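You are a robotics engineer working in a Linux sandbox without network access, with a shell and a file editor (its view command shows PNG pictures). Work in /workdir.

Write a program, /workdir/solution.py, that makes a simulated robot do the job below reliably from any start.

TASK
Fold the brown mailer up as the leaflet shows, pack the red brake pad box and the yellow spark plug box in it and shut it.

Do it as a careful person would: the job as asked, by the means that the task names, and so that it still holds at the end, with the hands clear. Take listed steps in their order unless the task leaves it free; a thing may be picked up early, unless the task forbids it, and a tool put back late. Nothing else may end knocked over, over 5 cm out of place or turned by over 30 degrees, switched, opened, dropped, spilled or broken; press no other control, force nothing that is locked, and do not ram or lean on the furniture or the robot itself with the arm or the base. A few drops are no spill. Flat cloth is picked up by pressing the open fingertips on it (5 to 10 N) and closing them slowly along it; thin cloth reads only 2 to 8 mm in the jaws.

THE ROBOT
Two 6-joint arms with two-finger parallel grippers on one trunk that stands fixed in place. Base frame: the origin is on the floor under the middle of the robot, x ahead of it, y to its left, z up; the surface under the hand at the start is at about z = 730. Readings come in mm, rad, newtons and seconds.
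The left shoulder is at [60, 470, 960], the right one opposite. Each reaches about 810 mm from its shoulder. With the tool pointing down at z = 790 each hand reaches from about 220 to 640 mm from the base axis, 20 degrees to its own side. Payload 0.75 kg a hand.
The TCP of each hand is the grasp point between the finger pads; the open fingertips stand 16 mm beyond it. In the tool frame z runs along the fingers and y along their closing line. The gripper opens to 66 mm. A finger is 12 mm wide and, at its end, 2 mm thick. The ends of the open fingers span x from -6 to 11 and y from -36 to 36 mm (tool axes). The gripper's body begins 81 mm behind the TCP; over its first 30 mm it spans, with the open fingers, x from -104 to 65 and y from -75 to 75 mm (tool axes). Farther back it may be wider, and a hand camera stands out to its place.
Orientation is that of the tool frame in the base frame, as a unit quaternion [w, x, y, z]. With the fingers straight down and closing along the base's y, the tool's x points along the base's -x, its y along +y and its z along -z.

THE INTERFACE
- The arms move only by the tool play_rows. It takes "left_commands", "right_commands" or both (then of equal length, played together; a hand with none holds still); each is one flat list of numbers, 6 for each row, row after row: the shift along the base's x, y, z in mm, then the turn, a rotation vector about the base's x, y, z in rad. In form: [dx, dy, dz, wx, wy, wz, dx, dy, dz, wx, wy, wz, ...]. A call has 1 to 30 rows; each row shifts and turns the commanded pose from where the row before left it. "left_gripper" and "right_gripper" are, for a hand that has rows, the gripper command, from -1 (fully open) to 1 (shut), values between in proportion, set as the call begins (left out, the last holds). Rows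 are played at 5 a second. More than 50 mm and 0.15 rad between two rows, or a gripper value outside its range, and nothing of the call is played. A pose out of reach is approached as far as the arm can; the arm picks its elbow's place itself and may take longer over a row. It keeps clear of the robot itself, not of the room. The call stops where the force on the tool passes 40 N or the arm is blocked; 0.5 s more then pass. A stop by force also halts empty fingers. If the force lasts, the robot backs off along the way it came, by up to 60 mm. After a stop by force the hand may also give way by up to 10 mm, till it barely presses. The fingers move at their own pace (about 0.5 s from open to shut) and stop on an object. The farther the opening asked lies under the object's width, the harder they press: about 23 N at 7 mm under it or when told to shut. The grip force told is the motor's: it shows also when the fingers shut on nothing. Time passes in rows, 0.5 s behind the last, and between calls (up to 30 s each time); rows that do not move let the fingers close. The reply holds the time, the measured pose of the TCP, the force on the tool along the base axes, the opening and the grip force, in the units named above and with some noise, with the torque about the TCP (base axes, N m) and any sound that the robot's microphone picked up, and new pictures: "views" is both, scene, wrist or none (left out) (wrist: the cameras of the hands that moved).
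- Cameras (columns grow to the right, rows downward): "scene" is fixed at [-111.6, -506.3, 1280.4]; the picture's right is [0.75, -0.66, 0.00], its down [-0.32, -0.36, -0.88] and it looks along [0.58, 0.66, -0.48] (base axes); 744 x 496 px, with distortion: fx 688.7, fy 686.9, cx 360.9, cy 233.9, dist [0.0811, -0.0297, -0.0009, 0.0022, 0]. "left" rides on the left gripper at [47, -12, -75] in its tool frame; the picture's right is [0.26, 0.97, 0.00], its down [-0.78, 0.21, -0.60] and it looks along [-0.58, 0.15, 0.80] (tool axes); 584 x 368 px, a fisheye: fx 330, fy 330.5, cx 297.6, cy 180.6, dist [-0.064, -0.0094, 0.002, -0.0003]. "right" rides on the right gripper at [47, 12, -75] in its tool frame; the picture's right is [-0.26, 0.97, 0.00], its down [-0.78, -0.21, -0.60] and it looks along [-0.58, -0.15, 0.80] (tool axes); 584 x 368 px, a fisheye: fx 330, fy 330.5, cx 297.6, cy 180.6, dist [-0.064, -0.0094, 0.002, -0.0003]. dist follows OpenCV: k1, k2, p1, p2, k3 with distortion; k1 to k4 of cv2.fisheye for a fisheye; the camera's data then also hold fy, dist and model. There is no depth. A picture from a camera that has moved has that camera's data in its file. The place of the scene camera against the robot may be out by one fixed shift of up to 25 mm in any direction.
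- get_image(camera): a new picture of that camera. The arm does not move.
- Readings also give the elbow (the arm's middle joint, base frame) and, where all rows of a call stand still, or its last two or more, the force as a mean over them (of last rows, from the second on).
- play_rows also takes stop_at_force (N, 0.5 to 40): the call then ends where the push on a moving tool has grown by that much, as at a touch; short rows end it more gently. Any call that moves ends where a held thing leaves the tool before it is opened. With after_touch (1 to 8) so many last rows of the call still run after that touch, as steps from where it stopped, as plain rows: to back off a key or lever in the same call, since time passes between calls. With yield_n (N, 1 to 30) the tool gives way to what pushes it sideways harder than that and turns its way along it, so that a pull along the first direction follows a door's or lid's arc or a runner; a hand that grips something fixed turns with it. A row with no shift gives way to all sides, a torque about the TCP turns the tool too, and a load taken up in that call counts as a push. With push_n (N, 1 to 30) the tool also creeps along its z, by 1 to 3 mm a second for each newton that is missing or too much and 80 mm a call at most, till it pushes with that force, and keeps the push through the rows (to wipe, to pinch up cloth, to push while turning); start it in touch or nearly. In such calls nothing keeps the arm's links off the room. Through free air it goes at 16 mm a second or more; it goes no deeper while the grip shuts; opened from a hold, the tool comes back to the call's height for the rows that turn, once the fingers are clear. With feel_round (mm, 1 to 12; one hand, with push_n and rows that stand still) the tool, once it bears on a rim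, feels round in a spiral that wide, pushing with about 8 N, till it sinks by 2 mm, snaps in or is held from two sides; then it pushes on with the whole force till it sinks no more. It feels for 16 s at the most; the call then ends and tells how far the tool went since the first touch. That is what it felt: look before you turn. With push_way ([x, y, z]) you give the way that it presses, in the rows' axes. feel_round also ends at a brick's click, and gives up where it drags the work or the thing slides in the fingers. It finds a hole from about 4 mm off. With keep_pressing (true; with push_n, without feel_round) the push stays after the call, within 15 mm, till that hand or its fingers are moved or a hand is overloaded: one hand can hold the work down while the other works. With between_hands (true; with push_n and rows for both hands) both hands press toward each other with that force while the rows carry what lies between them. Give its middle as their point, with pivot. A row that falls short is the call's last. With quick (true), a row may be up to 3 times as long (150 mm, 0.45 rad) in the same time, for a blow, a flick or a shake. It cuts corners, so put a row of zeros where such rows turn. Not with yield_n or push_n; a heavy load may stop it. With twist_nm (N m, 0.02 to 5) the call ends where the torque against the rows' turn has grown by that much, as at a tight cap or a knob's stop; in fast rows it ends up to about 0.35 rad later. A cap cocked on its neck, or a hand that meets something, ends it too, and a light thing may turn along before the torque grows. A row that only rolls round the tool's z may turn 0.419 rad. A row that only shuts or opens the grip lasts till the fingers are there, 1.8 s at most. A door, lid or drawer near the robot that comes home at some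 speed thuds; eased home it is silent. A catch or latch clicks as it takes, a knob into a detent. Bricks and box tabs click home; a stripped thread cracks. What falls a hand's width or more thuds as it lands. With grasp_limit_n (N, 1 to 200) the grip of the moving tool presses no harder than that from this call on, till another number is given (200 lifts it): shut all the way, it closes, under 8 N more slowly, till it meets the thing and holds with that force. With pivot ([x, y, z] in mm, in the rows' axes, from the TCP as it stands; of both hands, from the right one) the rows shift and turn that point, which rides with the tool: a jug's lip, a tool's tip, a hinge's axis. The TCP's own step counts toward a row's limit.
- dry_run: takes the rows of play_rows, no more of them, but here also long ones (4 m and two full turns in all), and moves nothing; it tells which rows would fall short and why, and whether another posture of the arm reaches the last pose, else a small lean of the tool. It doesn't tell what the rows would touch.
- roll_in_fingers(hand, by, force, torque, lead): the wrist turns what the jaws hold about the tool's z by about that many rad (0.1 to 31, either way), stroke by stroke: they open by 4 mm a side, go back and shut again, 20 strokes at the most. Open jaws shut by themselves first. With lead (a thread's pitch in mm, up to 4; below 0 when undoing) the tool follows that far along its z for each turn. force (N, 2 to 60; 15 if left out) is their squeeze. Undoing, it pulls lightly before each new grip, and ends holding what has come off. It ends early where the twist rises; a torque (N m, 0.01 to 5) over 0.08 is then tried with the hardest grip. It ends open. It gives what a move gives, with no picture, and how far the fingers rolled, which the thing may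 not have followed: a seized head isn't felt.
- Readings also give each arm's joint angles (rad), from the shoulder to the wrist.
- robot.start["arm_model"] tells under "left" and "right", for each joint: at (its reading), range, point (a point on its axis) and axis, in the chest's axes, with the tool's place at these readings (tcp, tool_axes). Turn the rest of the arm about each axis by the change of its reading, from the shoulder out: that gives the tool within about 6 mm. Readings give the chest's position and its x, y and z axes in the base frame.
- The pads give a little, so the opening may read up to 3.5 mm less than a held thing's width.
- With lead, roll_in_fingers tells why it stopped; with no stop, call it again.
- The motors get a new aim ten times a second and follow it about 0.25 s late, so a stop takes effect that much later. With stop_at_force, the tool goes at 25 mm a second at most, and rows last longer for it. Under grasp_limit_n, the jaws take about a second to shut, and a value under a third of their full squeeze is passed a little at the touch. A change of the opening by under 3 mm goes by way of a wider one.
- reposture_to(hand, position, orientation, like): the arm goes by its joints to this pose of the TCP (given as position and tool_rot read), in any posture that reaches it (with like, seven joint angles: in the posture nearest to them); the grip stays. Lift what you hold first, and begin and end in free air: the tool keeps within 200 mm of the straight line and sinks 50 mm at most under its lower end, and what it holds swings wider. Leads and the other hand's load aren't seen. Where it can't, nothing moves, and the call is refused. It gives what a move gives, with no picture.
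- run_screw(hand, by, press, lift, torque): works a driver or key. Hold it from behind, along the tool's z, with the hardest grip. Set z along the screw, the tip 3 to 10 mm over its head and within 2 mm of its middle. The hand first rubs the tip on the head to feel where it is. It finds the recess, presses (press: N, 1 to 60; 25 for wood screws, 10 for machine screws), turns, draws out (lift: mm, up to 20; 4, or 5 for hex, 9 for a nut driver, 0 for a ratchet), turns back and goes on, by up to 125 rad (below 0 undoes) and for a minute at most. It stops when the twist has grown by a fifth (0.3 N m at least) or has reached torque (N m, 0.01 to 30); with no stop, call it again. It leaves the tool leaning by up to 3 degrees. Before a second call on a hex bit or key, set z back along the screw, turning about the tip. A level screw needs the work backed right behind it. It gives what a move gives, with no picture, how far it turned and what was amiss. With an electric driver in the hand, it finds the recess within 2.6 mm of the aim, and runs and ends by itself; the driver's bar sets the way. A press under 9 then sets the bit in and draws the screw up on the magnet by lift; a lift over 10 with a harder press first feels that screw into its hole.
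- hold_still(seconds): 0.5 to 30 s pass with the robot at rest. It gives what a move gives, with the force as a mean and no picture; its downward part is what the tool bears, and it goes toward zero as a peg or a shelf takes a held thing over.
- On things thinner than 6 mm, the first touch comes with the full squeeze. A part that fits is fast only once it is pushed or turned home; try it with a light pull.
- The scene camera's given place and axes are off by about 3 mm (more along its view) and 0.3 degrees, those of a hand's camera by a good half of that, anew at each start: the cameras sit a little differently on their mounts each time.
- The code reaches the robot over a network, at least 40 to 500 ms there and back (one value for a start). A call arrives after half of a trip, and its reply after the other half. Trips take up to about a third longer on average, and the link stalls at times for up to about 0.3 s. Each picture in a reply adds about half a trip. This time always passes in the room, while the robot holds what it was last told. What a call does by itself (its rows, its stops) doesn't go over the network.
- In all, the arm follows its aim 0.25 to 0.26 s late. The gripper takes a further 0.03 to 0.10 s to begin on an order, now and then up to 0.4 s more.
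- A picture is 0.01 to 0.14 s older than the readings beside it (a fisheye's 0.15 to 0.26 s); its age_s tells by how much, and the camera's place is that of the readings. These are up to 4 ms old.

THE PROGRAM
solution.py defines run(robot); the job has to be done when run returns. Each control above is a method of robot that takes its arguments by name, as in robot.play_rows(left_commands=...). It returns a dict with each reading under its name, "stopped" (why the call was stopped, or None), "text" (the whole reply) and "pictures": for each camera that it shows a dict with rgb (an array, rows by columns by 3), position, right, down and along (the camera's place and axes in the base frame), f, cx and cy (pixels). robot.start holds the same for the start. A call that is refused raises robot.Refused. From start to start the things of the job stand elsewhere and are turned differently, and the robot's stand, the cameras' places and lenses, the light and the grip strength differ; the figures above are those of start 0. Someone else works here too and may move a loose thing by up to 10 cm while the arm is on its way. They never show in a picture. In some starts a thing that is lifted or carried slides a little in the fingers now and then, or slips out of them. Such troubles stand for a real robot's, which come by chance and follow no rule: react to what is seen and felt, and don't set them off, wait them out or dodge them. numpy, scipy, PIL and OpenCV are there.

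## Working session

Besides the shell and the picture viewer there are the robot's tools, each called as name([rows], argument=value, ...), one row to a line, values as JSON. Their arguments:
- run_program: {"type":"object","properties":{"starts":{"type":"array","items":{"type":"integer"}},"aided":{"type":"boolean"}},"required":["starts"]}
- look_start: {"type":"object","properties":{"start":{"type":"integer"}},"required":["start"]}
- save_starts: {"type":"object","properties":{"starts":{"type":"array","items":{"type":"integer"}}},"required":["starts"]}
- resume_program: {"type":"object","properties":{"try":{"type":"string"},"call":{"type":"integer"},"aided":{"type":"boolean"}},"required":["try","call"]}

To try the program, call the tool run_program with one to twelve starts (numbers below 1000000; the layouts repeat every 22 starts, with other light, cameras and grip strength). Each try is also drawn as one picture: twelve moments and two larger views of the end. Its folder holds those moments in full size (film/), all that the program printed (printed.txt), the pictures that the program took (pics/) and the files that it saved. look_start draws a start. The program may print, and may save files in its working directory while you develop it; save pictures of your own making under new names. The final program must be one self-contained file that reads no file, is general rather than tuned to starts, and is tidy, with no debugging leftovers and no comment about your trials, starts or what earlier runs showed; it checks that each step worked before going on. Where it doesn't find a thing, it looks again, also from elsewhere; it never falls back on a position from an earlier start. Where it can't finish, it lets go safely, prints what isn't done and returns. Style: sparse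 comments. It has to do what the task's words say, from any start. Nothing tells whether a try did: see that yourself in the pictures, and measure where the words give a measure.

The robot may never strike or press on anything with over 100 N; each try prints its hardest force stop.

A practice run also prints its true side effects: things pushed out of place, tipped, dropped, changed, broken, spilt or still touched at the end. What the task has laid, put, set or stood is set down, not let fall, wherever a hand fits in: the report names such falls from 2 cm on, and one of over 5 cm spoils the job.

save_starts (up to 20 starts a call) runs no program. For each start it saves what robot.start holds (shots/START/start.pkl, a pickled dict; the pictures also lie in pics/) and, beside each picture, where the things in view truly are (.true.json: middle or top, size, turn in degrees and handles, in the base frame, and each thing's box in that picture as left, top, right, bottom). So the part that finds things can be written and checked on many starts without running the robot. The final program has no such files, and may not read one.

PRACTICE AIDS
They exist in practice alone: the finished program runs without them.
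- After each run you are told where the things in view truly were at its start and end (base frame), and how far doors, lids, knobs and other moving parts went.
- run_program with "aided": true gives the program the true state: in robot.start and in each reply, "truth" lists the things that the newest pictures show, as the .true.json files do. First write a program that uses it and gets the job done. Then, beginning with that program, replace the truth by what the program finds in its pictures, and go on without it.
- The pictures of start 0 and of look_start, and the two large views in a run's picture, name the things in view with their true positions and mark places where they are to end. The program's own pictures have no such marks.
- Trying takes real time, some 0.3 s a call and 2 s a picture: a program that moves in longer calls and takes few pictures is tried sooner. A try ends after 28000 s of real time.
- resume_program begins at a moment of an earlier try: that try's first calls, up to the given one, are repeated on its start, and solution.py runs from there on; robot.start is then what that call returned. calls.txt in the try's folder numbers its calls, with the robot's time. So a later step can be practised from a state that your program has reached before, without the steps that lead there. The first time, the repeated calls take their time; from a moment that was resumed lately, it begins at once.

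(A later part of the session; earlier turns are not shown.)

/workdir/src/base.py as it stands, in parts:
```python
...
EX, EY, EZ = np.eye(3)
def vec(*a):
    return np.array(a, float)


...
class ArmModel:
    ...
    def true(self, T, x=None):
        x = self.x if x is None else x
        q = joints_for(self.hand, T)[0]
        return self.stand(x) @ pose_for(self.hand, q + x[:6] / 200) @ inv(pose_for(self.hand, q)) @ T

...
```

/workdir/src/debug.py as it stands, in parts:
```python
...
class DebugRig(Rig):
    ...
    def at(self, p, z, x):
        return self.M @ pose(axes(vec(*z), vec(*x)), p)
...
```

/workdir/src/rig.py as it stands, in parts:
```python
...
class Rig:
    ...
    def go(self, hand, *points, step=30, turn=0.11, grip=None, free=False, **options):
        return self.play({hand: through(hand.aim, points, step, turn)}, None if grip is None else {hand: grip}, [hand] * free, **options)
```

```bash
cd /workdir && ls -la . src tmp runs
```

```text
.:
total 64
drwxr-xr-x  8 agent agent  4096 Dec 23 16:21 .
drwxr-xr-x 22 root  root   4096 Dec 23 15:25 ..
-rw-r--r--  1 agent agent  1604 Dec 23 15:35 dev.py
-rw-r--r--  1 agent agent   156 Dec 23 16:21 lg.sh
-rw-r--r--  1 agent agent    78 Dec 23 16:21 mk.sh
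-rw-r--r--  1 agent agent  1110 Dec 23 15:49 mont.py
drwxr-xr-x  2 agent agent  4096 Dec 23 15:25 pics
drwxr-xr-x 12 agent agent  4096 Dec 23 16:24 runs
drwxr-xr-x 24 agent agent  4096 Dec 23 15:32 shots
-rw-r--r--  1 agent agent 11698 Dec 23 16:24 solution.py
drwxr-xr-x  2 agent agent  4096 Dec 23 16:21 src
drwxr-xr-x  3 agent agent  4096 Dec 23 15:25 start0
drwxr-xr-x  2 agent agent  4096 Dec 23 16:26 tmp

runs:
total 48
drwxr-xr-x 12 agent agent 4096 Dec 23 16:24 .
drwxr-xr-x  8 agent agent 4096 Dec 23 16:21 ..
drwxr-xr-x  3 agent agent 4096 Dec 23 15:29 002_start1
drwxr-xr-x  4 agent agent 4096 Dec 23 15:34 004_start0
drwxr-xr-x  4 agent agent 4096 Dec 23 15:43 005_start0
drwxr-xr-x  4 agent agent 4096 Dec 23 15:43 005_start4
drwxr-xr-x  4 agent agent 4096 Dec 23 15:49 006_start4
drwxr-xr-x  4 agent agent 4096 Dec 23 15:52 007_start4
drwxr-xr-x  4 agent agent 4096 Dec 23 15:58 008_start4
drwxr-xr-x  4 agent agent 4096 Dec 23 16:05 009_start4
drwxr-xr-x  4 agent agent 4096 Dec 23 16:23 010_start4
drwxr-xr-x  4 agent agent 4096 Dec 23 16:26 011_start4

src:
total 44
drwxr-xr-x 2 agent agent 4096 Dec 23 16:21 .
drwxr-xr-x 8 agent agent 4096 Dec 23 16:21 ..
-rw-r--r-- 1 agent agent 4064 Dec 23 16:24 base.py
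-rw-r--r-- 1 agent agent 2766 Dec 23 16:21 debug.py
-rw-r--r-- 1 agent agent  730 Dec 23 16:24 exp.py
-rw-r--r-- 1 agent agent 1554 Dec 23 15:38 exp_cal.py
-rw-r--r-- 1 agent agent 4138 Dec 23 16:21 rig.py
-rw-r--r-- 1 agent agent 1590 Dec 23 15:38 rig0.py
-rw-r--r-- 1 agent agent 4403 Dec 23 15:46 rig1.py

tmp:
total 10880
drwxr-xr-x 2 agent agent    4096 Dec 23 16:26 .
drwxr-xr-x 8 agent agent    4096 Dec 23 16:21 ..
-rw-r--r-- 1 agent agent 2812549 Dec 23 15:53 a.png
-rw-r--r-- 1 agent agent   52115 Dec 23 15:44 cal.pkl
-rw-r--r-- 1 agent agent     748 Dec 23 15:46 cal2.py
-rw-r--r-- 1 agent agent     485 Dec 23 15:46 cal_0.pkl
-rw-r--r-- 1 agent agent     485 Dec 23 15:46 cal_4.pkl
-rw-r--r-- 1 agent agent    1843 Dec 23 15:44 errm.py
-rw-r--r-- 1 agent agent    4099 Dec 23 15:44 flat.py
-rw-r--r-- 1 agent agent    1972 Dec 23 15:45 fric.py
-rw-r--r-- 1 agent agent    1207 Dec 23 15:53 g.py
-rw-r--r-- 1 agent agent    1544 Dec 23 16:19 hys.py
-rw-r--r-- 1 agent agent     937 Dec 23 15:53 lay.py
-rw-r--r-- 1 agent agent    1160 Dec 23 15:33 m.py
-rw-r--r-- 1 agent agent    1159 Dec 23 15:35 o.py
-rw-r--r-- 1 agent agent 4543880 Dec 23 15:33 sc0.png
-rw-r--r-- 1 agent agent 3660677 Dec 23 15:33 sc1.png
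-rw-r--r-- 1 agent agent    1119 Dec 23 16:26 stiff.py
-rw-r--r-- 1 agent agent     795 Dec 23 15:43 t.py
```

```bash
cd /workdir && cat src/base.py src/rig.py src/debug.py src/exp.py mk.sh lg.sh mont.py dev.py
```

```text
import numpy as np
import cv2
from scipy.spatial.transform import Rotation as Rot

HANDS = ('left', 'right')
SIGN = {'left': 1, 'right': -1}
EX, EY, EZ = np.eye(3)


def vec(*a):
    return np.array(a, float)


def unit(v):
    return np.asarray(v, float) / np.linalg.norm(v)


def rot(v):
    return Rot.from_rotvec(v).as_matrix()


def rotvec(R):
    return Rot.from_matrix(R).as_rotvec()


def pose(R, p):
    T = np.eye(4)
    T[:3, :3], T[:3, 3] = R, p
    return T


def inv(T):
    return pose(T[:3, :3].T, -T[:3, :3].T @ T[:3, 3])


def apply(T, P):
    return np.asarray(P, float) @ T[:3, :3].T + T[:3, 3]


def axes(z, x):
    """Tool orientation with the fingers along z and the camera side nearest to x."""
    z = unit(z)
    x = unit(x - np.dot(x, z) * z)
    return np.stack([x, np.cross(z, x), z], 1)


def blend(A, B, t):
    return pose(rot(t * rotvec(B[:3, :3] @ A[:3, :3].T)) @ A[:3, :3], A[:3, 3] + t * (B[:3, 3] - A[:3, 3]))


def read_pose(reply, hand):
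    w, x, y, z = reply[hand + '_tool_rot']
    return pose(Rot.from_quat([x, y, z, w]).as_matrix(), reply[hand + '_position'])


UPPER, FORE, TOOL, BEND = 305.9, 300.0, 199.7, 0.1974
LIMITS = vec((-3.05, 3.05), (-1.81, 1.22), (0.035, 3.1), (-3.05, 3.05), (-1.83, 2.19), (-3.05, 3.05))


def joints_for(hand, T):
    """Joint angles for a tool pose and the reach that is left over (mm)."""
    s = SIGN[hand]
    w = T[:3, 3] - TOOL * T[:3, 2] - vec(60, 470 * s, 960)
    az, r, d = np.arctan2(w[1], w[0]), np.hypot(w[0], w[1]), np.linalg.norm(w)
    spare = UPPER + FORE - d
    d = min(d, UPPER + FORE - 1e-3)
    up = np.arctan2(r, w[2]) - np.arccos(np.clip((UPPER ** 2 + d * d - FORE ** 2) / (2 * UPPER * d), -1, 1))
    fore = np.arctan2(r - UPPER * np.sin(up), w[2] - UPPER * np.cos(up))
    L = (rot(az * EZ) @ rot(fore * EY)).T @ T[:3, :3]
    a, b, c = Rot.from_matrix(L).as_euler('ZYZ')
    return vec(-s * az, up - BEND, fore - up + BEND, -s * a, b, -s * c), spare


def pose_for(hand, q):
    s = SIGN[hand]
    Rz, up, fore = rot(-s * q[0] * EZ), q[1] + BEND, q[1] + q[2]
    wrist = vec(60, 470 * s, 960) + Rz @ vec(UPPER * np.sin(up) + FORE * np.sin(fore), 0, UPPER * np.cos(up) + FORE * np.cos(fore))
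    R = Rz @ Rot.from_euler('YZY', (fore, -s * q[3], q[4])).as_matrix() @ rot(-s * q[5] * EZ)
    return pose(R, wrist + TOOL * R[:, 2])


def jacobian(hand, q, point):
    """How a point that rides with the tool moves with each joint (mm per rad)."""
    s = SIGN[hand]
    Rz, shoulder = rot(-s * q[0] * EZ), vec(60, 470 * s, 960)
    elbow = shoulder + UPPER * Rz @ rot((q[1] + BEND) * EY) @ EZ
    fore = Rz @ rot((q[1] + q[2]) * EY) @ EZ
    wrist, bend = elbow + FORE * fore, rot(-s * q[3] * fore) @ Rz @ EY
    ways = (-s * EZ, Rz @ EY, Rz @ EY, -s * fore, bend, -s * rot(q[4] * bend) @ fore)
    return np.cross(ways, point - np.array([shoulder, shoulder, elbow, wrist, wrist, wrist])).T


def twist(x):
    """A small pose from a shift (mm) and a turn (in mm at a 200 mm lever)."""
    return pose(rot(np.asarray(x[3:6]) / 200), x[:3])


def untwist(T):
    return np.r_[T[:3, 3], 200 * rotvec(T[:3, :3])]


class ArmModel:
    """Maps the pose that an arm reads to where its tool truly is: joint offsets, stand and camera mount."""
    PRIOR = np.r_[[6] * 6, 3, 3, 3, 1.5, 1.5, 1.5, 2, 2, 2, 0.7, 0.7, 0.7]
    CENTRE = pose(np.eye(3), (330, 0, 780))

    def __init__(self, hand):
        self.hand, self.x = hand, np.zeros(18)

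    def stand(self, x):
        return self.CENTRE @ twist(x[6:12]) @ inv(self.CENTRE)

    def true(self, T, x=None):
        x = self.x if x is None else x
        q = joints_for(self.hand, T)[0]
        return self.stand(x) @ pose_for(self.hand, q + x[:6] / 200) @ inv(pose_for(self.hand, q)) @ T

    def read(self, T):
        T = inv(self.stand(self.x)) @ T
        q = joints_for(self.hand, T)[0]
        return pose_for(self.hand, q - self.x[:6] / 200) @ inv(pose_for(self.hand, q)) @ T

    def camera(self, T, C, x=None):
        x = self.x if x is None else x
        return self.true(T, x) @ inv(T) @ C @ twist(x[12:])


TIP = pose(np.eye(3), (2.5, 0, 16))
PLAY = vec(2.8, 11.5, 6.5, 3.2, 3.1, 3.3) / 1000
GIVE = vec(0, 3.3, 1.0, 0, 10, 0) / 1000


def sag(hand, q):
    """How far gravity pulls each joint from its aim."""
    elbow = UPPER * np.sin(q[1] + BEND)
    fore = FORE * np.sin(q[1] + q[2])
    out = 80 * (np.sin(q[1] + q[2]) * np.cos(q[4]) + np.cos(q[1] + q[2]) * np.sin(q[4]) * np.cos(q[3]))
    wrist = 80 * (np.cos(q[1] + q[2]) * np.sin(q[4]) + np.sin(q[1] + q[2]) * np.cos(q[4]) * np.cos(q[3]))
    return GIVE * 9.81e-3 * vec(0, 2.1 * elbow + 1.3 * fore + 0.9 * out, 1.3 * fore + 0.9 * out, 0, 0.9 * wrist, 0)


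class Hand:
    """One arm. Poses are those of the point midway between the fingertips, as it truly stands."""

    def __init__(self, name, reply):
        self.name, self.sign, self.model = name, SIGN[name], ArmModel(name)
        self.slack, self.grip = np.zeros(6), -1.0
        self.take(reply)
        self.cmd = self.drive(self.reading)
        self.aim, self.goal = self.now, self.reading

    def take(self, reply):
        self.reading = read_pose(reply, self.name)
        self.opening = reply[self.name + '_opening']
        self.force = vec(*reply[self.name + '_contact_force'])

    @property
    def now(self):
        return self.model.true(self.reading) @ TIP

    def drive(self, T):
        q = joints_for(self.name, T)[0]
        return pose_for(self.name, q + PLAY * self.slack - sag(self.name, q)) @ inv(pose_for(self.name, q)) @ T

    def row(self, G):
        T = self.model.read(G @ inv(TIP))
        step = joints_for(self.name, T)[0] - joints_for(self.name, self.goal)[0]
        self.slack = np.clip(self.slack + step / 0.0012, -1, 1)
        A, self.cmd = self.cmd, self.drive(T)
        self.aim, self.goal = G, T
        return np.r_[self.cmd[:3, 3] - A[:3, 3], rotvec(self.cmd[:3, :3] @ A[:3, :3].T)]

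    def trim(self):
        """In free air, what is left between aim and reading is an error in the tracked command."""
        self.cmd = self.drive(self.reading)
        self.goal = self.reading


def line(A, B, step=30, turn=0.11):
    n = max(np.linalg.norm(B[:3, 3] - A[:3, 3]) / step, np.linalg.norm(rotvec(B[:3, :3] @ A[:3, :3].T)) / turn)
    n = max(1, int(np.ceil(n - 1e-6)))
    return [blend(A, B, (i + 1) / n) for i in range(n)]


def through(A, points, step=30, turn=0.11):
    path = []
    for B in points:
        path += line(A, B, step, turn)
        A = B
    return path


def moved(T, d):
    return pose(T[:3, :3], T[:3, 3] + d)


class Rig:
    def __init__(self, robot):
        self.robot, self.reply = robot, robot.start
        self.left, self.right = self.hands = [Hand(h, robot.start) for h in HANDS]

    def play(self, paths, grips=None, free=(), still=0, views='none', **options):
        """Plays the paths together. Hands named in free end clear of everything."""
        n = max(len(p) for p in paths.values()) + still
        for hand, grip in (grips or {}).items():
            hand.grip = grip
        for k in range(0, n, 30):
            args = {}
            for hand, path in paths.items():
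                rows = [hand.row(path[min(i, len(path) - 1)]) for i in range(k, min(n, k + 30))]
                args[hand.name + '_commands'] = [float(x) for x in np.ravel(rows)]
                args[hand.name + '_gripper'] = float(hand.grip)
            self.reply = self.robot.play_rows(**args, views=views if k + 30 >= n else 'none', **options)
            for hand in self.hands:
                hand.take(self.reply)
            if self.reply['stopped']:
                for hand in paths:
                    hand.cmd, hand.goal, hand.aim = hand.reading, hand.reading, hand.now
                    hand.slack[:] = 0
            self.noted(paths)
            if self.reply['stopped']:
                return False
        for hand in free:
            hand.trim()
        return True

    def noted(self, paths):
        pass

    def go(self, hand, *points, step=30, turn=0.11, grip=None, free=False, **options):
        return self.play({hand: through(hand.aim, points, step, turn)}, None if grip is None else {hand: grip}, [hand] * free, **options)


import pickle, json, os, sys, copy
np.set_printoptions(precision=1, suppress=True, linewidth=200)
LOG = open('log.txt', 'w')
def say(*a): print(*a, file=LOG, flush=True)
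SHORT = {'front wall':'F','back wall':'B','left front ear':'lfe','right front ear':'rfe','left back ear':'lbe','right back ear':'rbe','left outer wall':'lo','right outer wall':'ro','left wall top':'lt','right wall top':'rt','left inner wall':'li','right inner wall':'ri','lid':'lid','left lid wing':'lw','right lid wing':'rw','tuck flap':'tuck'}
def truth_dict(r):
    return {SHORT[t['name'][13:]]: t['now'] for t in r.get('truth', []) if 'now' in t and t['name'][13:] in SHORT}
def truth_pose(r):
    T = [t for t in r.get('truth', []) if t['name'] == 'brown mailer']
    if not T: return None
    m = T[0]
    return pose(rot(EZ * np.radians(m['yaw'] + 90)), (*m['centre'][:2], 730))
def truth_line(r):
    out = ['M%d,%d,%d %d t%d' % (*t['centre'], t['yaw'], t['tilt']) for t in r.get('truth', []) if t['name'] == 'brown mailer']
    return ' '.join(out + ['%s=%.0f' % kv for kv in sorted(truth_dict(r).items()) if abs(kv[1]) > .9])
class DebugRig(Rig):
    def __init__(self, robot, s=None, state=None):
        super().__init__(robot)
        self.log, self.tag, self.M = [robot.start], '', truth_pose(robot.start)
        if state:
            r = pickle.load(open('/workdir/runs/%s/log.pkl' % state[0], 'rb'))[state[1]]
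            self.log = [None] * state[1] + [r]
            for h in self.hands:
                h.__dict__.update({k: v for k, v in r['hands'][h.name].items() if k != 'x'}); h.model.x = r['hands'][h.name]['x']
            self.M = r['M']
        elif s is not None:
            X = pickle.load(open('/workdir/tmp/cal_%d.pkl' % s, 'rb'))
            for h in self.hands: h.model.x = X[h.name]; h.aim = h.now
    def noted(self, paths):
        r = dict(self.reply); self.log.append(r)
        r['hands'] = {h.name: dict({k: copy.deepcopy(v) for k, v in h.__dict__.items() if k != 'model'}, x=h.model.x.copy()) for h in self.hands}
        r['M'] = self.M
        Mi = inv(self.M)
        s = ' | '.join('%s %s d%s F%s o%.0f' % (h.name[0], (Mi @ h.aim)[:3, 3].round().astype(int), (Mi @ h.now)[:3, 3] - (Mi @ h.aim)[:3, 3], (h.force @ self.M[:3, :3]).round().astype(int), h.opening) for h in paths)
        extra = [(k + ':' + str(r[k]))[:70] for k in r if 'reach' in k or 'sound' in k or 'hear' in k]
        say(len(self.log) - 1, self.tag, ' '.join(s.split()), (r['stopped'] or '')[:75], *extra, truth_line(r))
    def at(self, p, z, x):
        return self.M @ pose(axes(vec(*z), vec(*x)), p)
    def save(self):
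        pickle.dump(self.log, open('log.pkl', 'wb'))
def run(robot):
    rig = DebugRig(robot, START, STATE)
    try: job(rig)
    finally: rig.save()
START, STATE = 4, None
def job(rig):
    L, R = rig.hands
    rig.M = pose(np.eye(3), (0, 0, 730))
    for p, z in (((480, 205), (0, 0, -1)), ((480, 205), (0, -.5, -1)), ((470, 205), (.5, -.2, -1)), ((420, 235), (-.35, -.35, -1))):
        P = lambda d: rig.at(vec(*p, 0) + d, z, (-1, 0, 0))
        rig.go(L, P(vec(0, 0, 30)), grip=1, free=True)
        rig.go(L, P(vec(0, 0, 8)), step=8, free=True)
        rig.tag = 'fit'
        for d in ((0, 0, -3), (0, 0, -6), (0, 0, -9), (4, 0, -9), (8, 0, -9), (0, 0, -9), (-7, 0, -9), (0, 0, -9), (0, 7, -9), (0, 0, -9), (0, -7, -9), (0, 0, -9), (0, 0, -4)):
            rig.go(L, P(vec(*d)), step=3, still=2)
        rig.tag = ''
        rig.go(L, P(vec(0, 0, 30)), step=10, free=True)
cd /workdir; cat src/base.py src/rig.py src/debug.py src/exp.py > solution.py
cd /workdir; d=$(ls -d runs/* | tail -1); date +%T; echo $d; tail -n +${1:-1} $d/log.txt; ls $d/pics/*.png | xargs -n1 basename | tr '\n' ' ' | tail -c 200
import sys,cv2,glob,numpy as np,os
# mont.py RUN scale cols names...   (hand pictures are turned upright)
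d=sorted(glob.glob('/workdir/runs/'+sys.argv[1]+'*'))[-1] if sys.argv[1]!='-' else sorted(glob.glob('/workdir/runs/*'))[-1]
sc=float(sys.argv[2]); cols=int(sys.argv[3]); ims=[]
for n in sys.argv[4:]:
    crop=None
    if ':' in n: n,c=n.split(':'); crop=[int(v) for v in c.split(',')]
    for f in sorted(glob.glob(d+'/pics/'+n+'*.png') or glob.glob(d+'/'+n+'*.png')):
        im=cv2.imread(f)
        if crop: im=im[crop[1]:crop[3],crop[0]:crop[2]]
        W=int(584*sc); im=cv2.resize(im,(W,int(W*im.shape[0]/im.shape[1])),interpolation=cv2.INTER_CUBIC if W>im.shape[1] else cv2.INTER_AREA)
        im=(255*(im/255.)**.8).astype(np.uint8)
        cv2.putText(im,os.path.basename(f)[:-4],(5,15),0,.5,(0,255,255)); ims.append(im)
rows=[]
for i in range(0,len(ims),cols):
    r=ims[i:i+cols]; H=max(x.shape[0] for x in r)
    r=[np.pad(x,((0,H-x.shape[0]),(0,0),(0,0))) for x in r]+[np.zeros((H,W,3),np.uint8)]*(cols-len(r))
    rows.append(np.hstack(r))
cv2.imwrite('/workdir/tmp/a.png',np.vstack(rows))
import numpy as np, cv2, json, pickle, glob, os
from scipy.spatial.transform import Rotation as Rot
def loadpic(path):
    c=json.load(open(path+'.json')); c['rgb']=cv2.imread(path+'.png')[:,:,::-1].copy(); return c
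def camRt(c):
    R=np.array([c['right'],c['down'],c['along']],float).T
    u,_,vt=np.linalg.svd(R); return u@vt,np.array(c['position'],float)
def projc(c,Q):
    Q=np.asarray(Q,float); d=c['dist']
    if c['model']=='fisheye':
        r=np.hypot(Q[...,0],Q[...,1])+1e-9; th=np.arctan2(r,Q[...,2]); t2=th*th
        s=th*(1+t2*(d[0]+t2*(d[1]+t2*(d[2]+t2*d[3]))))/r
        x,y=Q[...,0]*s,Q[...,1]*s
    else:
        a,b=Q[...,0]/Q[...,2],Q[...,1]/Q[...,2]; r2=a*a+b*b
        k=1+r2*(d[0]+r2*(d[1]+r2*d[4]))
        x=a*k+2*d[2]*a*b+d[3]*(r2+2*a*a); y=b*k+d[2]*(r2+2*b*b)+2*d[3]*a*b
    return np.stack([c['f']*x+c['cx'],c['fy']*y+c['cy']],-1)
def proj(c,P,Rt=None):
    R,t=Rt or camRt(c); return projc(c,(np.asarray(P,float)-t)@R)
def truth(s):
    T={}
    for c in ['scene','left','right']:
        for t in json.load(open(f'/workdir/shots/{s}/pics/000_{c}.true.json'))['things']: T[t['name']]=t
    return T
def start(s): return pickle.load(open(f'/workdir/shots/{s}/start.pkl','rb'))
def ortho(c,ctr,yaw,z,ur=(-130,280),vr=(-240,240),s=3,Rt=None):
    u=np.arange(ur[1],ur[0],-1/s); v=np.arange(vr[1],vr[0],-1/s)
    V,U=np.meshgrid(v,u); a=np.radians(yaw+90)
    P=np.stack([ctr[0]+U*np.cos(a)-V*np.sin(a),ctr[1]+U*np.sin(a)+V*np.cos(a),np.full_like(U,z)],-1)
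    m=proj(c,P,Rt).astype(np.float32)
    return cv2.remap(c['rgb'],m[...,0],m[...,1],cv2.INTER_CUBIC)[:,:,::-1].copy()
```

View /workdir/start0/pics/000_scene.png

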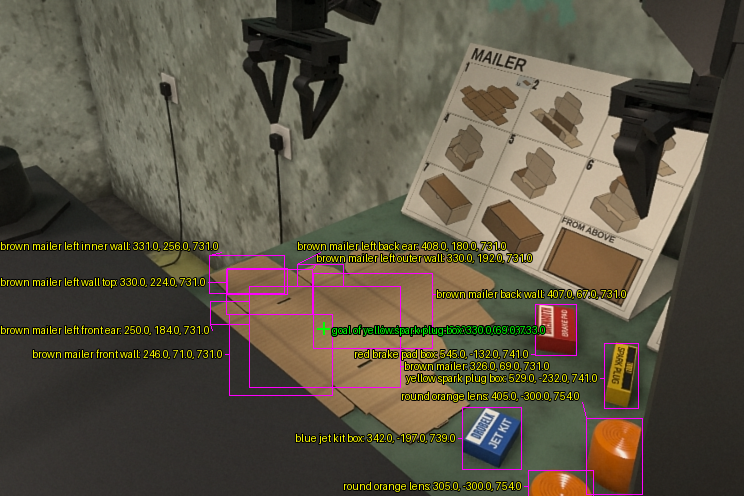

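View /workdir/start0/pics/000_left.png

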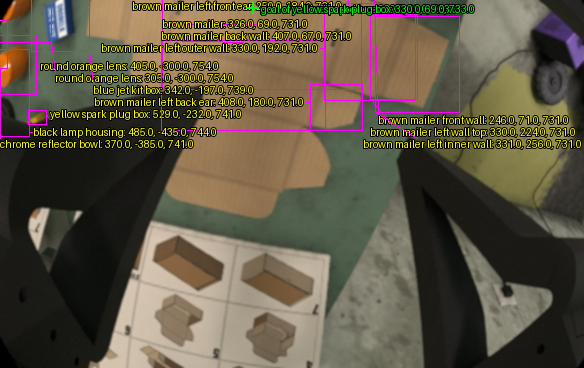

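```bash
cd /workdir && cat tmp/flat.py tmp/cal2.py tmp/lay.py; python3 tmp/lay.py | head -40; python3 -c "
import json
for t in json.load(open('shots/4/pics/000_left.true.json'))['things']: print(t)
"; ls runs/009_start4 runs/009_start4/film
```

```text
import sys,pickle; sys.path.insert(0,'/workdir')
exec(open('/workdir/src/base.py').read())
from dev import projc,camRt,truth
from scipy.optimize import least_squares
from scipy.ndimage import map_coordinates
np.set_printoptions(precision=2,suppress=True,linewidth=200)
half=[(-109.5,10),(-109.5,90),(-107.5,90.5),(-107,111),(-92,137),(-58,137),(-54,133),(-54,96),None,(-52,96),(-52,151.5),(-49,151.6),(-48.5,158),(-46,214.5),(-9,214.5),None,(9,214.5),(46,214.5),(48.5,158),(49,151.6),(52,151.5),(52,96),None,(54,96),(54,133),(58,137),(92,137),(107,111),(107.5,90.5),None,(112,88),(116,99),(124,110),(138,122),(155,131.5),(185.5,131.5),(203,82.5),(209,82.5),(209.1,77.5),(244,77.5),(253,75),(259.5,68.5),(262,59.5),(262,0)]
def samples(step=5):
    P=[];N=[];I=[]
    for s in(1,-1):
        for i,(a,b) in enumerate(zip(half,half[1:])):
            if a is None or b is None: continue
            a=vec(*a);b=vec(*b);L=np.linalg.norm(b-a)
            if L<8: continue
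            n=max(1,int(L/step)); d=(b-a)/L
            for k in range(n):
                p=a+d*(2+(L-4)*(k+.5)/n)
                P.append([p[0],p[1]*s,2.8]);N.append([-d[1],d[0]*s,0]);I.append(i)
    return np.array(P),np.array(N),np.array(I)
P,N,I=samples()
def feat(rgb):
    f=cv2.GaussianBlur(rgb.astype(np.float32),(0,0),.7)
    return f
def fit(c,C,ranges=(30,15,8,4,4),dbg=None):
    f=feat(c['rgb']); br=f[...,0]-f[...,1]; lum=f.sum(2)/3
    ratio=br/(lum+20)
    for R_ in ranges:
        Ci=inv(C); Q=apply(Ci,P); p=projc(c,Q); t=projc(c,apply(Ci,P+np.cross(EZ,N)))-p
        n=np.stack([t[:,1],-t[:,0]],1); n/=np.linalg.norm(n,axis=1)[:,None]
        n*=np.sign(((projc(c,apply(Ci,P+N))-p)*n).sum(1))[:,None]
        s=np.arange(-R_-5,R_+5.1,.5)
        X=p[:,None]+s[None,:,None]*n[:,None]
        g=lambda im:map_coordinates(im,[X[...,1],X[...,0]],order=1,cval=np.nan)
        b=g(br); r=g(ratio); l=g(lum)
        d=(b[:,8:-12]-b[:,12:-8]); ok=(r[:,2:-18]>.12)&(r[:,20:]<-.05)&(l[:,20:]>35)
        d=np.where(ok&np.isfinite(d),d,0); k=d.argmax(1).clip(1,d.shape[1]-2); ar=np.arange(len(k))
        a0,a1,a2=d[ar,k-1],d[ar,k],d[ar,k+1]
        good=(a1>8)&(a0>0)&(a2>0)&(Q[:,2]>20)
        off=s[10:-10][k]+.5*.5*(a0-a2)/np.minimum(a0-2*a1+a2,-1e-6)
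        e=p+off[:,None]*n
        if good.sum()<20: return None
        def res(x):
            return ((projc(c,apply(inv(C@pose(rot(x[3:]/200),x[:3])),P[good]))-e[good])*n[good]).sum(1)
        o=least_squares(res,np.zeros(6),loss='cauchy',f_scale=max(.5,R_/6))
        C=C@pose(rot(o.x[3:]/200),o.x[:3])
    mm=np.abs(((projc(c,apply(inv(C),P+N))-projc(c,apply(inv(C),P)))*n).sum(1))
    if dbg is not None:
        im=cv2.resize(c['rgb'][:,:,::-1],None,fx=2,fy=2)
        for q,gd in zip(projc(c,apply(inv(C),P)),good): cv2.circle(im,tuple((q*2+.5).astype(int)),1,(0,255,0) if gd else (0,0,255),-1)
        dbg.append(im)
    return C,good,o.fun,-o.fun/mm[good]
def mailerT(s):
    m=truth(s)['brown mailer']; return pose(rot(EZ*np.radians(m['yaw']+90)),(*m['centre'][:2],730))
if __name__=='__main__':
    import collections
    E=collections.defaultdict(list); out=[]; dbg=[]
    for s in(0,4):
        L=pickle.load(open(f'runs/005_start{s}/log.pkl','rb')); M=mailerT(s)
        for r in L[1:]:
            for h,c in r['pictures'].items():
                C0=inv(M)@pose(*camRt(c)); o=fit(c,C0,dbg=dbg)
                if o is None: continue
                C,good,res,mm=o
                T=read_pose(r,h); Tt=M@C@inv(M@C0)@T
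                out.append((s,h,T,Tt,good.sum(),np.median(abs(res)),r[h+'_joint angles'],r[h+'_contact_force'],r[h+'_wrist_torque']))
                if np.median(abs(res))<.6:
                    for i,x in zip(I[good],mm): E[i].append(x)
                if s==0: print(s,h,good.sum(),'%.2f'%np.median(abs(res)),Tt[:3,3]-T[:3,3],np.degrees(rotvec(Tt[:3,:3]@T[:3,:3].T)),np.degrees(rotvec(T[:3,:3].T@Tt[:3,:3])))
    for i in sorted(E): print(half[i],half[i+1],len(E[i]),'%.2f'%np.median(E[i]))
    pickle.dump(out,open('tmp/cal.pkl','wb'))
    cv2.imwrite('tmp/a.png',np.vstack([np.hstack(dbg[i:i+2]) for i in(0,30)])[::1,::1])
import sys,pickle; sys.path.insert(0,'/workdir')
exec(open('/workdir/tmp/flat.py').read().split("if __name__")[0])
D=pickle.load(open('tmp/cal.pkl','rb'))
for s in(0,4):
  L=pickle.load(open(f'runs/005_start{s}/log.pkl','rb')); X={}
  for h in HANDS:
    mount=inv(read_pose(L[0],h))@pose(*camRt(L[0]['pictures'][h]))
    d=[x for x in D if x[0]==s and x[1]==h and x[5]<.5]
    A=ArmModel(h)
    def res(x): return np.r_[np.ravel([untwist(inv(o[3])@A.camera(o[2],o[2]@mount,x)@inv(mount)) for o in d])/.5,x/A.PRIOR]
    o=least_squares(res,A.x,loss='soft_l1'); print(s,h,o.x,o.fun[:-18].reshape(-1,6).std(0)*.5); X[h]=o.x
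    A.x=o.x; print(untwist(inv(A.read(A.true(d[0][2])))@d[0][2]), mount[:3,3])
  pickle.dump(X,open(f'tmp/cal_{s}.pkl','wb'))
import sys,pickle,glob; sys.path.insert(0,'/workdir')
exec(open('/workdir/src/base.py').read())
from dev import *
np.set_printoptions(precision=0,suppress=True,linewidth=200)
ims=[]
for s in range(22):
    T=truth(s); m=T['brown mailer']; M=pose(rot(EZ*np.radians(m['yaw']+90)),(*m['centre'][:2],730))
    out=[]
    for n in['red brake pad box','yellow spark plug box','blue jet kit box','round orange lens']:
        if n in T: out.append('%s %s %d'%(n[:3],apply(inv(M),T[n]['centre'])[:2],(T[n]['yaw']-m['yaw']+90)%180-90))
    print(s,m['centre'][:2],m['yaw']+90,'table',T['round orange lens']['yaw']+90 if 'round orange lens' in T else '?',*out)
    if s in(0,1,3,4,5,6,7,8,9,11,15,19):
        im=ortho(start(s)['pictures']['scene'],m['centre'],m['yaw'],732,(-200,400),(-400,330),.62); cv2.putText(im,str(s),(5,20),0,.7,(0,255,255)); ims.append(im)
cv2.imwrite('tmp/a.png',np.vstack([np.hstack(ims[i*4:i*4+4]) for i in range(3)]))
0 [326.0, 69.0] -1.0 table 0.0 red [ 222. -197.] 36 yel [ 208. -297.] 26 blu [  21. -266.] 17 rou [ -15. -369.] 1
1 [354.0, 38.0] 33.0 table 0.0 red [ -30. -290.] 35 yel [  79. -264.] -52 blu [-135. -152.] -64 rou [-225. -257.] -33
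2 [372.0, 30.0] -3.0 table 0.0 red [ 183. -192.] -25 yel [ 126. -267.] 6 blu [  38. -260.] -1 rou [ 100. -325.] 3
3 [323.0, -30.0] 23.0 table 0.0 red [ 176. -193.] -90 yel [  74. -184.] 76 blu [-112. -172.] -17 rou [-122. -242.] -23
4 [306.0, 24.0] -8.0 table 0.0 red [ 259. -126.] -68 yel [ 254. -242.] -6 blu [  53. -249.] 8 rou [  44. -321.] 8
5 [373.0, 16.0] -9.0 table 0.0 red [ 250. -252.] -75 yel [ 181. -251.] -73 rou [ 138. -349.] 9
6 [251.0, 7.0] 11.0 table 0.0 red [ 195. -298.] -68 yel [  60. -284.] -6 blu [ -66. -251.] -26 rou [ -64. -351.] -11
7 [352.0, 57.0] -16.0 table 0.0 red [ 273. -138.] -60 yel [ 101. -262.] -12 blu [ -14. -277.] -4 rou [ 149. -329.] 16
8 [373.0, 20.0] 23.0 table ? red [  80. -254.] -34 yel [ -85. -220.] -17
9 [350.0, 63.0] -4.0 table 0.0 red [ 145. -235.] -2 yel [ 225. -308.] -88 rou [  80. -358.] 4
10 [343.0, 77.0] -21.0 table 0.0 red [ 274. -262.] -20 yel [ 213. -165.] -8 blu [ 120. -207.] 13 rou [ 100. -366.] 21
11 [355.0, 57.0] -7.0 table 0.0 red [ 202. -193.] -63 yel [ 176. -308.] -13 blu [ -22. -283.] 5 rou [  -6. -360.] 7
12 [328.0, -27.0] 3.0 table ? red [ 154. -220.] -88 yel [ 186. -301.] -17
13 [335.0, 69.0] 12.0 table 0.0 red [ 119. -275.] 24 yel [ -19. -308.] -11 blu [-116. -187.] -19 rou [-106. -355.] -12
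14 [358.0, -12.0] 5.0 table 0.0 red [ 203. -235.] 23 yel [  90. -260.] -59 blu [ -48. -261.] -2 rou [ -32. -336.] -5
15 [378.0, 48.0] 19.0 table 0.0 red [  92. -273.] 69 yel [  -1. -260.] 51 blu [-142. -170.] 7 rou [-182. -305.] -19
16 [353.0, 85.0] 12.0 table 0.0 red [  48. -278.] 16 yel [ 127. -366.] 66 blu [ -84. -258.] -10 rou [-127. -367.] -12
17 [315.0, 51.0] 17.0 table 0.0 red [ 106. -355.] -2 yel [ -11. -278.] -11 blu [-108. -193.] -14 rou [-112. -333.] -17
18 [366.0, 47.0] 15.0 table ? red [  69. -336.] -18 yel [ 126. -227.] -44 blu [-141. -210.] -16
19 [292.0, -18.0] -18.0 table ? red [ 234. -174.] 10 yel [ 124. -207.] 19
20 [345.0, 72.0] -19.0 table 0.0 red [ 263. -230.] 33 yel [ 251. -138.] 36 blu [  22. -289.] 53 rou [  83. -365.] 19
21 [309.0, 44.0] 7.0 table 0.0 red [ 187. -227.] -31 yel [ 156. -325.] 33 rou [  53. -353.] -7
{'name': 'brown mailer', 'centre': [306.0, 24.0, 731.0], 'size': [186.0, 103.0, 3.0], 'yaw': -98.0, 'tilt': 0, 'foot_top_z': [730.0, 733.0], 'box': [144, -82, 354, 70]}
{'name': 'red brake pad box', 'centre': [545.0, -137.0, 741.0], 'size': [46.0, 70.0, 22.0], 'yaw': 14.0, 'tilt': 0, 'foot_top_z': [730.0, 752.0]}
{'name': 'brown mailer inside', 'top': [310.0, 24.0, 733.0], 'size': [142.0, 76.0], 'yaw': -98.0}
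{'name': 'yellow spark plug box', 'centre': [524.0, -251.0, 741.0], 'size': [24.0, 86.0, 22.0], 'yaw': 76.0, 'tilt': 0, 'foot_top_z': [730.0, 752.0], 'box': [37, 94, 57, 115]}
{'name': 'round orange lens', 'centre': [405.0, -300.0, 754.0], 'size': [54.0, 54.0, 48.0], 'yaw': -90.0, 'tilt': 0, 'foot_top_z': [730.0, 777.0], 'box': [-6, 20, 47, 82]}
{'name': 'round orange lens', 'centre': [305.0, -300.0, 754.0], 'size': [54.0, 54.0, 48.0], 'yaw': -90.0, 'tilt': 0, 'foot_top_z': [730.0, 777.0], 'box': [-8, -58, 67, 29]}
{'name': 'chrome reflector bowl', 'centre': [370.0, -385.0, 741.0], 'size': [45.0, 45.0, 22.0], 'yaw': -90.0, 'tilt': 0, 'foot_top_z': [730.0, 752.0], 'box': [-20, 4, 16, 56]}
{'name': 'blue jet kit box', 'centre': [324.0, -230.0, 739.0], 'size': [40.0, 56.0, 18.0], 'yaw': -90.0, 'tilt': 0, 'foot_top_z': [730.0, 748.0], 'box': [30, -43, 91, 30]}
{'name': 'large white bulb', 'centre': [280.0, -417.0, 757.0], 'size': [25.0, 25.0, 46.0], 'yaw': -90.0, 'tilt': 0, 'foot_top_z': [734.0, 780.0]}
{'name': 'brown mailer left outer wall', 'centre': [324.0, 146.0, 731.0], 'moves': 'turns', 'axis': [0.99, -0.14, 0.0], 'pivot': [319.0, 117.0, 731.0], 'now': -0.0, 'shut_open': [90.0, 0.0], 'box': [306, -24, 405, 84]}
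{'name': 'brown mailer left back ear', 'centre': [400.0, 124.0, 731.0], 'handles': [[399.0, 142.0, 731.0]], 'moves': 'turns', 'axis': [0.99, -0.14, 0.0], 'pivot': [399.0, 102.0, 731.0], 'now': 0.0, 'shut_open': [90.0, 0.0], 'box': [286, 60, 341, 107]}
{'name': 'brown mailer back wall', 'centre': [386.0, 13.0, 731.0], 'moves': 'turns', 'axis': [-0.14, -0.99, 0.0], 'pivot': [357.0, 17.0, 731.0], 'now': -0.0, 'shut_open': [90.0, 0.0], 'box': [136, -5, 305, 110]}
{'name': 'black lamp housing', 'centre': [485.0, -435.0, 744.0], 'size': [226.0, 111.0, 29.0], 'yaw': -90.0, 'tilt': 0, 'foot_top_z': [730.0, 759.0], 'box': [-39, 32, 38, 136]}
{'name': 'brown mailer left wall top', 'centre': [328.0, 178.0, 731.0], 'moves': 'turns', 'axis': [0.99, -0.14, 0.0], 'pivot': [328.0, 174.0, 731.0], 'now': -0.0, 'shut_open': [90.0, 0.0], 'box': [351, 1, 407, 82]}
{'name': 'red reflector button', 'centre': [360.0, -457.0, 737.0], 'size': [36.0, 36.0, 13.0], 'yaw': -90.0, 'tilt': 0, 'foot_top_z': [730.0, 743.0], 'box': [-19, 15, -7, 38]}
{'name': 'brown mailer left front ear', 'centre': [244.0, 147.0, 731.0], 'handles': [[250.0, 163.0, 731.0]], 'moves': 'turns', 'axis': [0.99, -0.14, 0.0], 'pivot': [238.0, 125.0, 731.0], 'now': -0.0, 'shut_open': [90.0, 0.0], 'box': [342, -64, 403, -5]}
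runs/009_start4:
calls.txt
film
film.png
log.pkl
log.txt
pics
printed.txt
solution.py

runs/009_start4/film:
00_0s.png
01_18s.png
02_31s.png
03_50s.png
04_68s.png
05_87s.png
06_98s.png
07_120s.png
08_142s.png
09_169s.png
10_189s.png
11_219s.png
```

```bash
cd /workdir && cat > src/exp.py <<'EOF'
START, STATE = 4, None
def G(o): return 1 - o / 33
def job(rig):
    L, R = rig.hands
    H, d, X = vec(75, 90, 0), vec(0, 1, 0), (-1, 0, 0)
    def P(t, o, dz, inset=4):
        t = np.radians(t); e = d * np.cos(t) + EZ * np.sin(t)
        return rig.at(H - d * inset + EZ * (4.5 + dz) + e * (o / 2 + 1), d * np.sin(t) - EZ * np.cos(t), X)
    o = 48
    rig.go(L, P(-3, o, 40), grip=G(60), free=True)
    rig.go(L, P(-3, o, 8), step=10, free=True)
    rig.go(L, P(-3, o, -5), step=4, still=2)
    rig.go(L, P(-3, o, -5), grip=G(o), still=4, views='both')
    for t in (3, 10, 20, 30, 45):
        rig.go(L, P(t, o, -5), turn=.05, still=1, views='both' if t in (10, 45) else 'none')
    rig.tag = 'rel'
    rig.go(L, P(45, 60, -5), grip=G(60), still=4)
    rig.go(L, P(0, 60, -5), still=4, views='both')
    rig.go(L, P(0, 60, 40), step=10, free=True)
EOF
sh mk.sh
```

```text
(no output)
```

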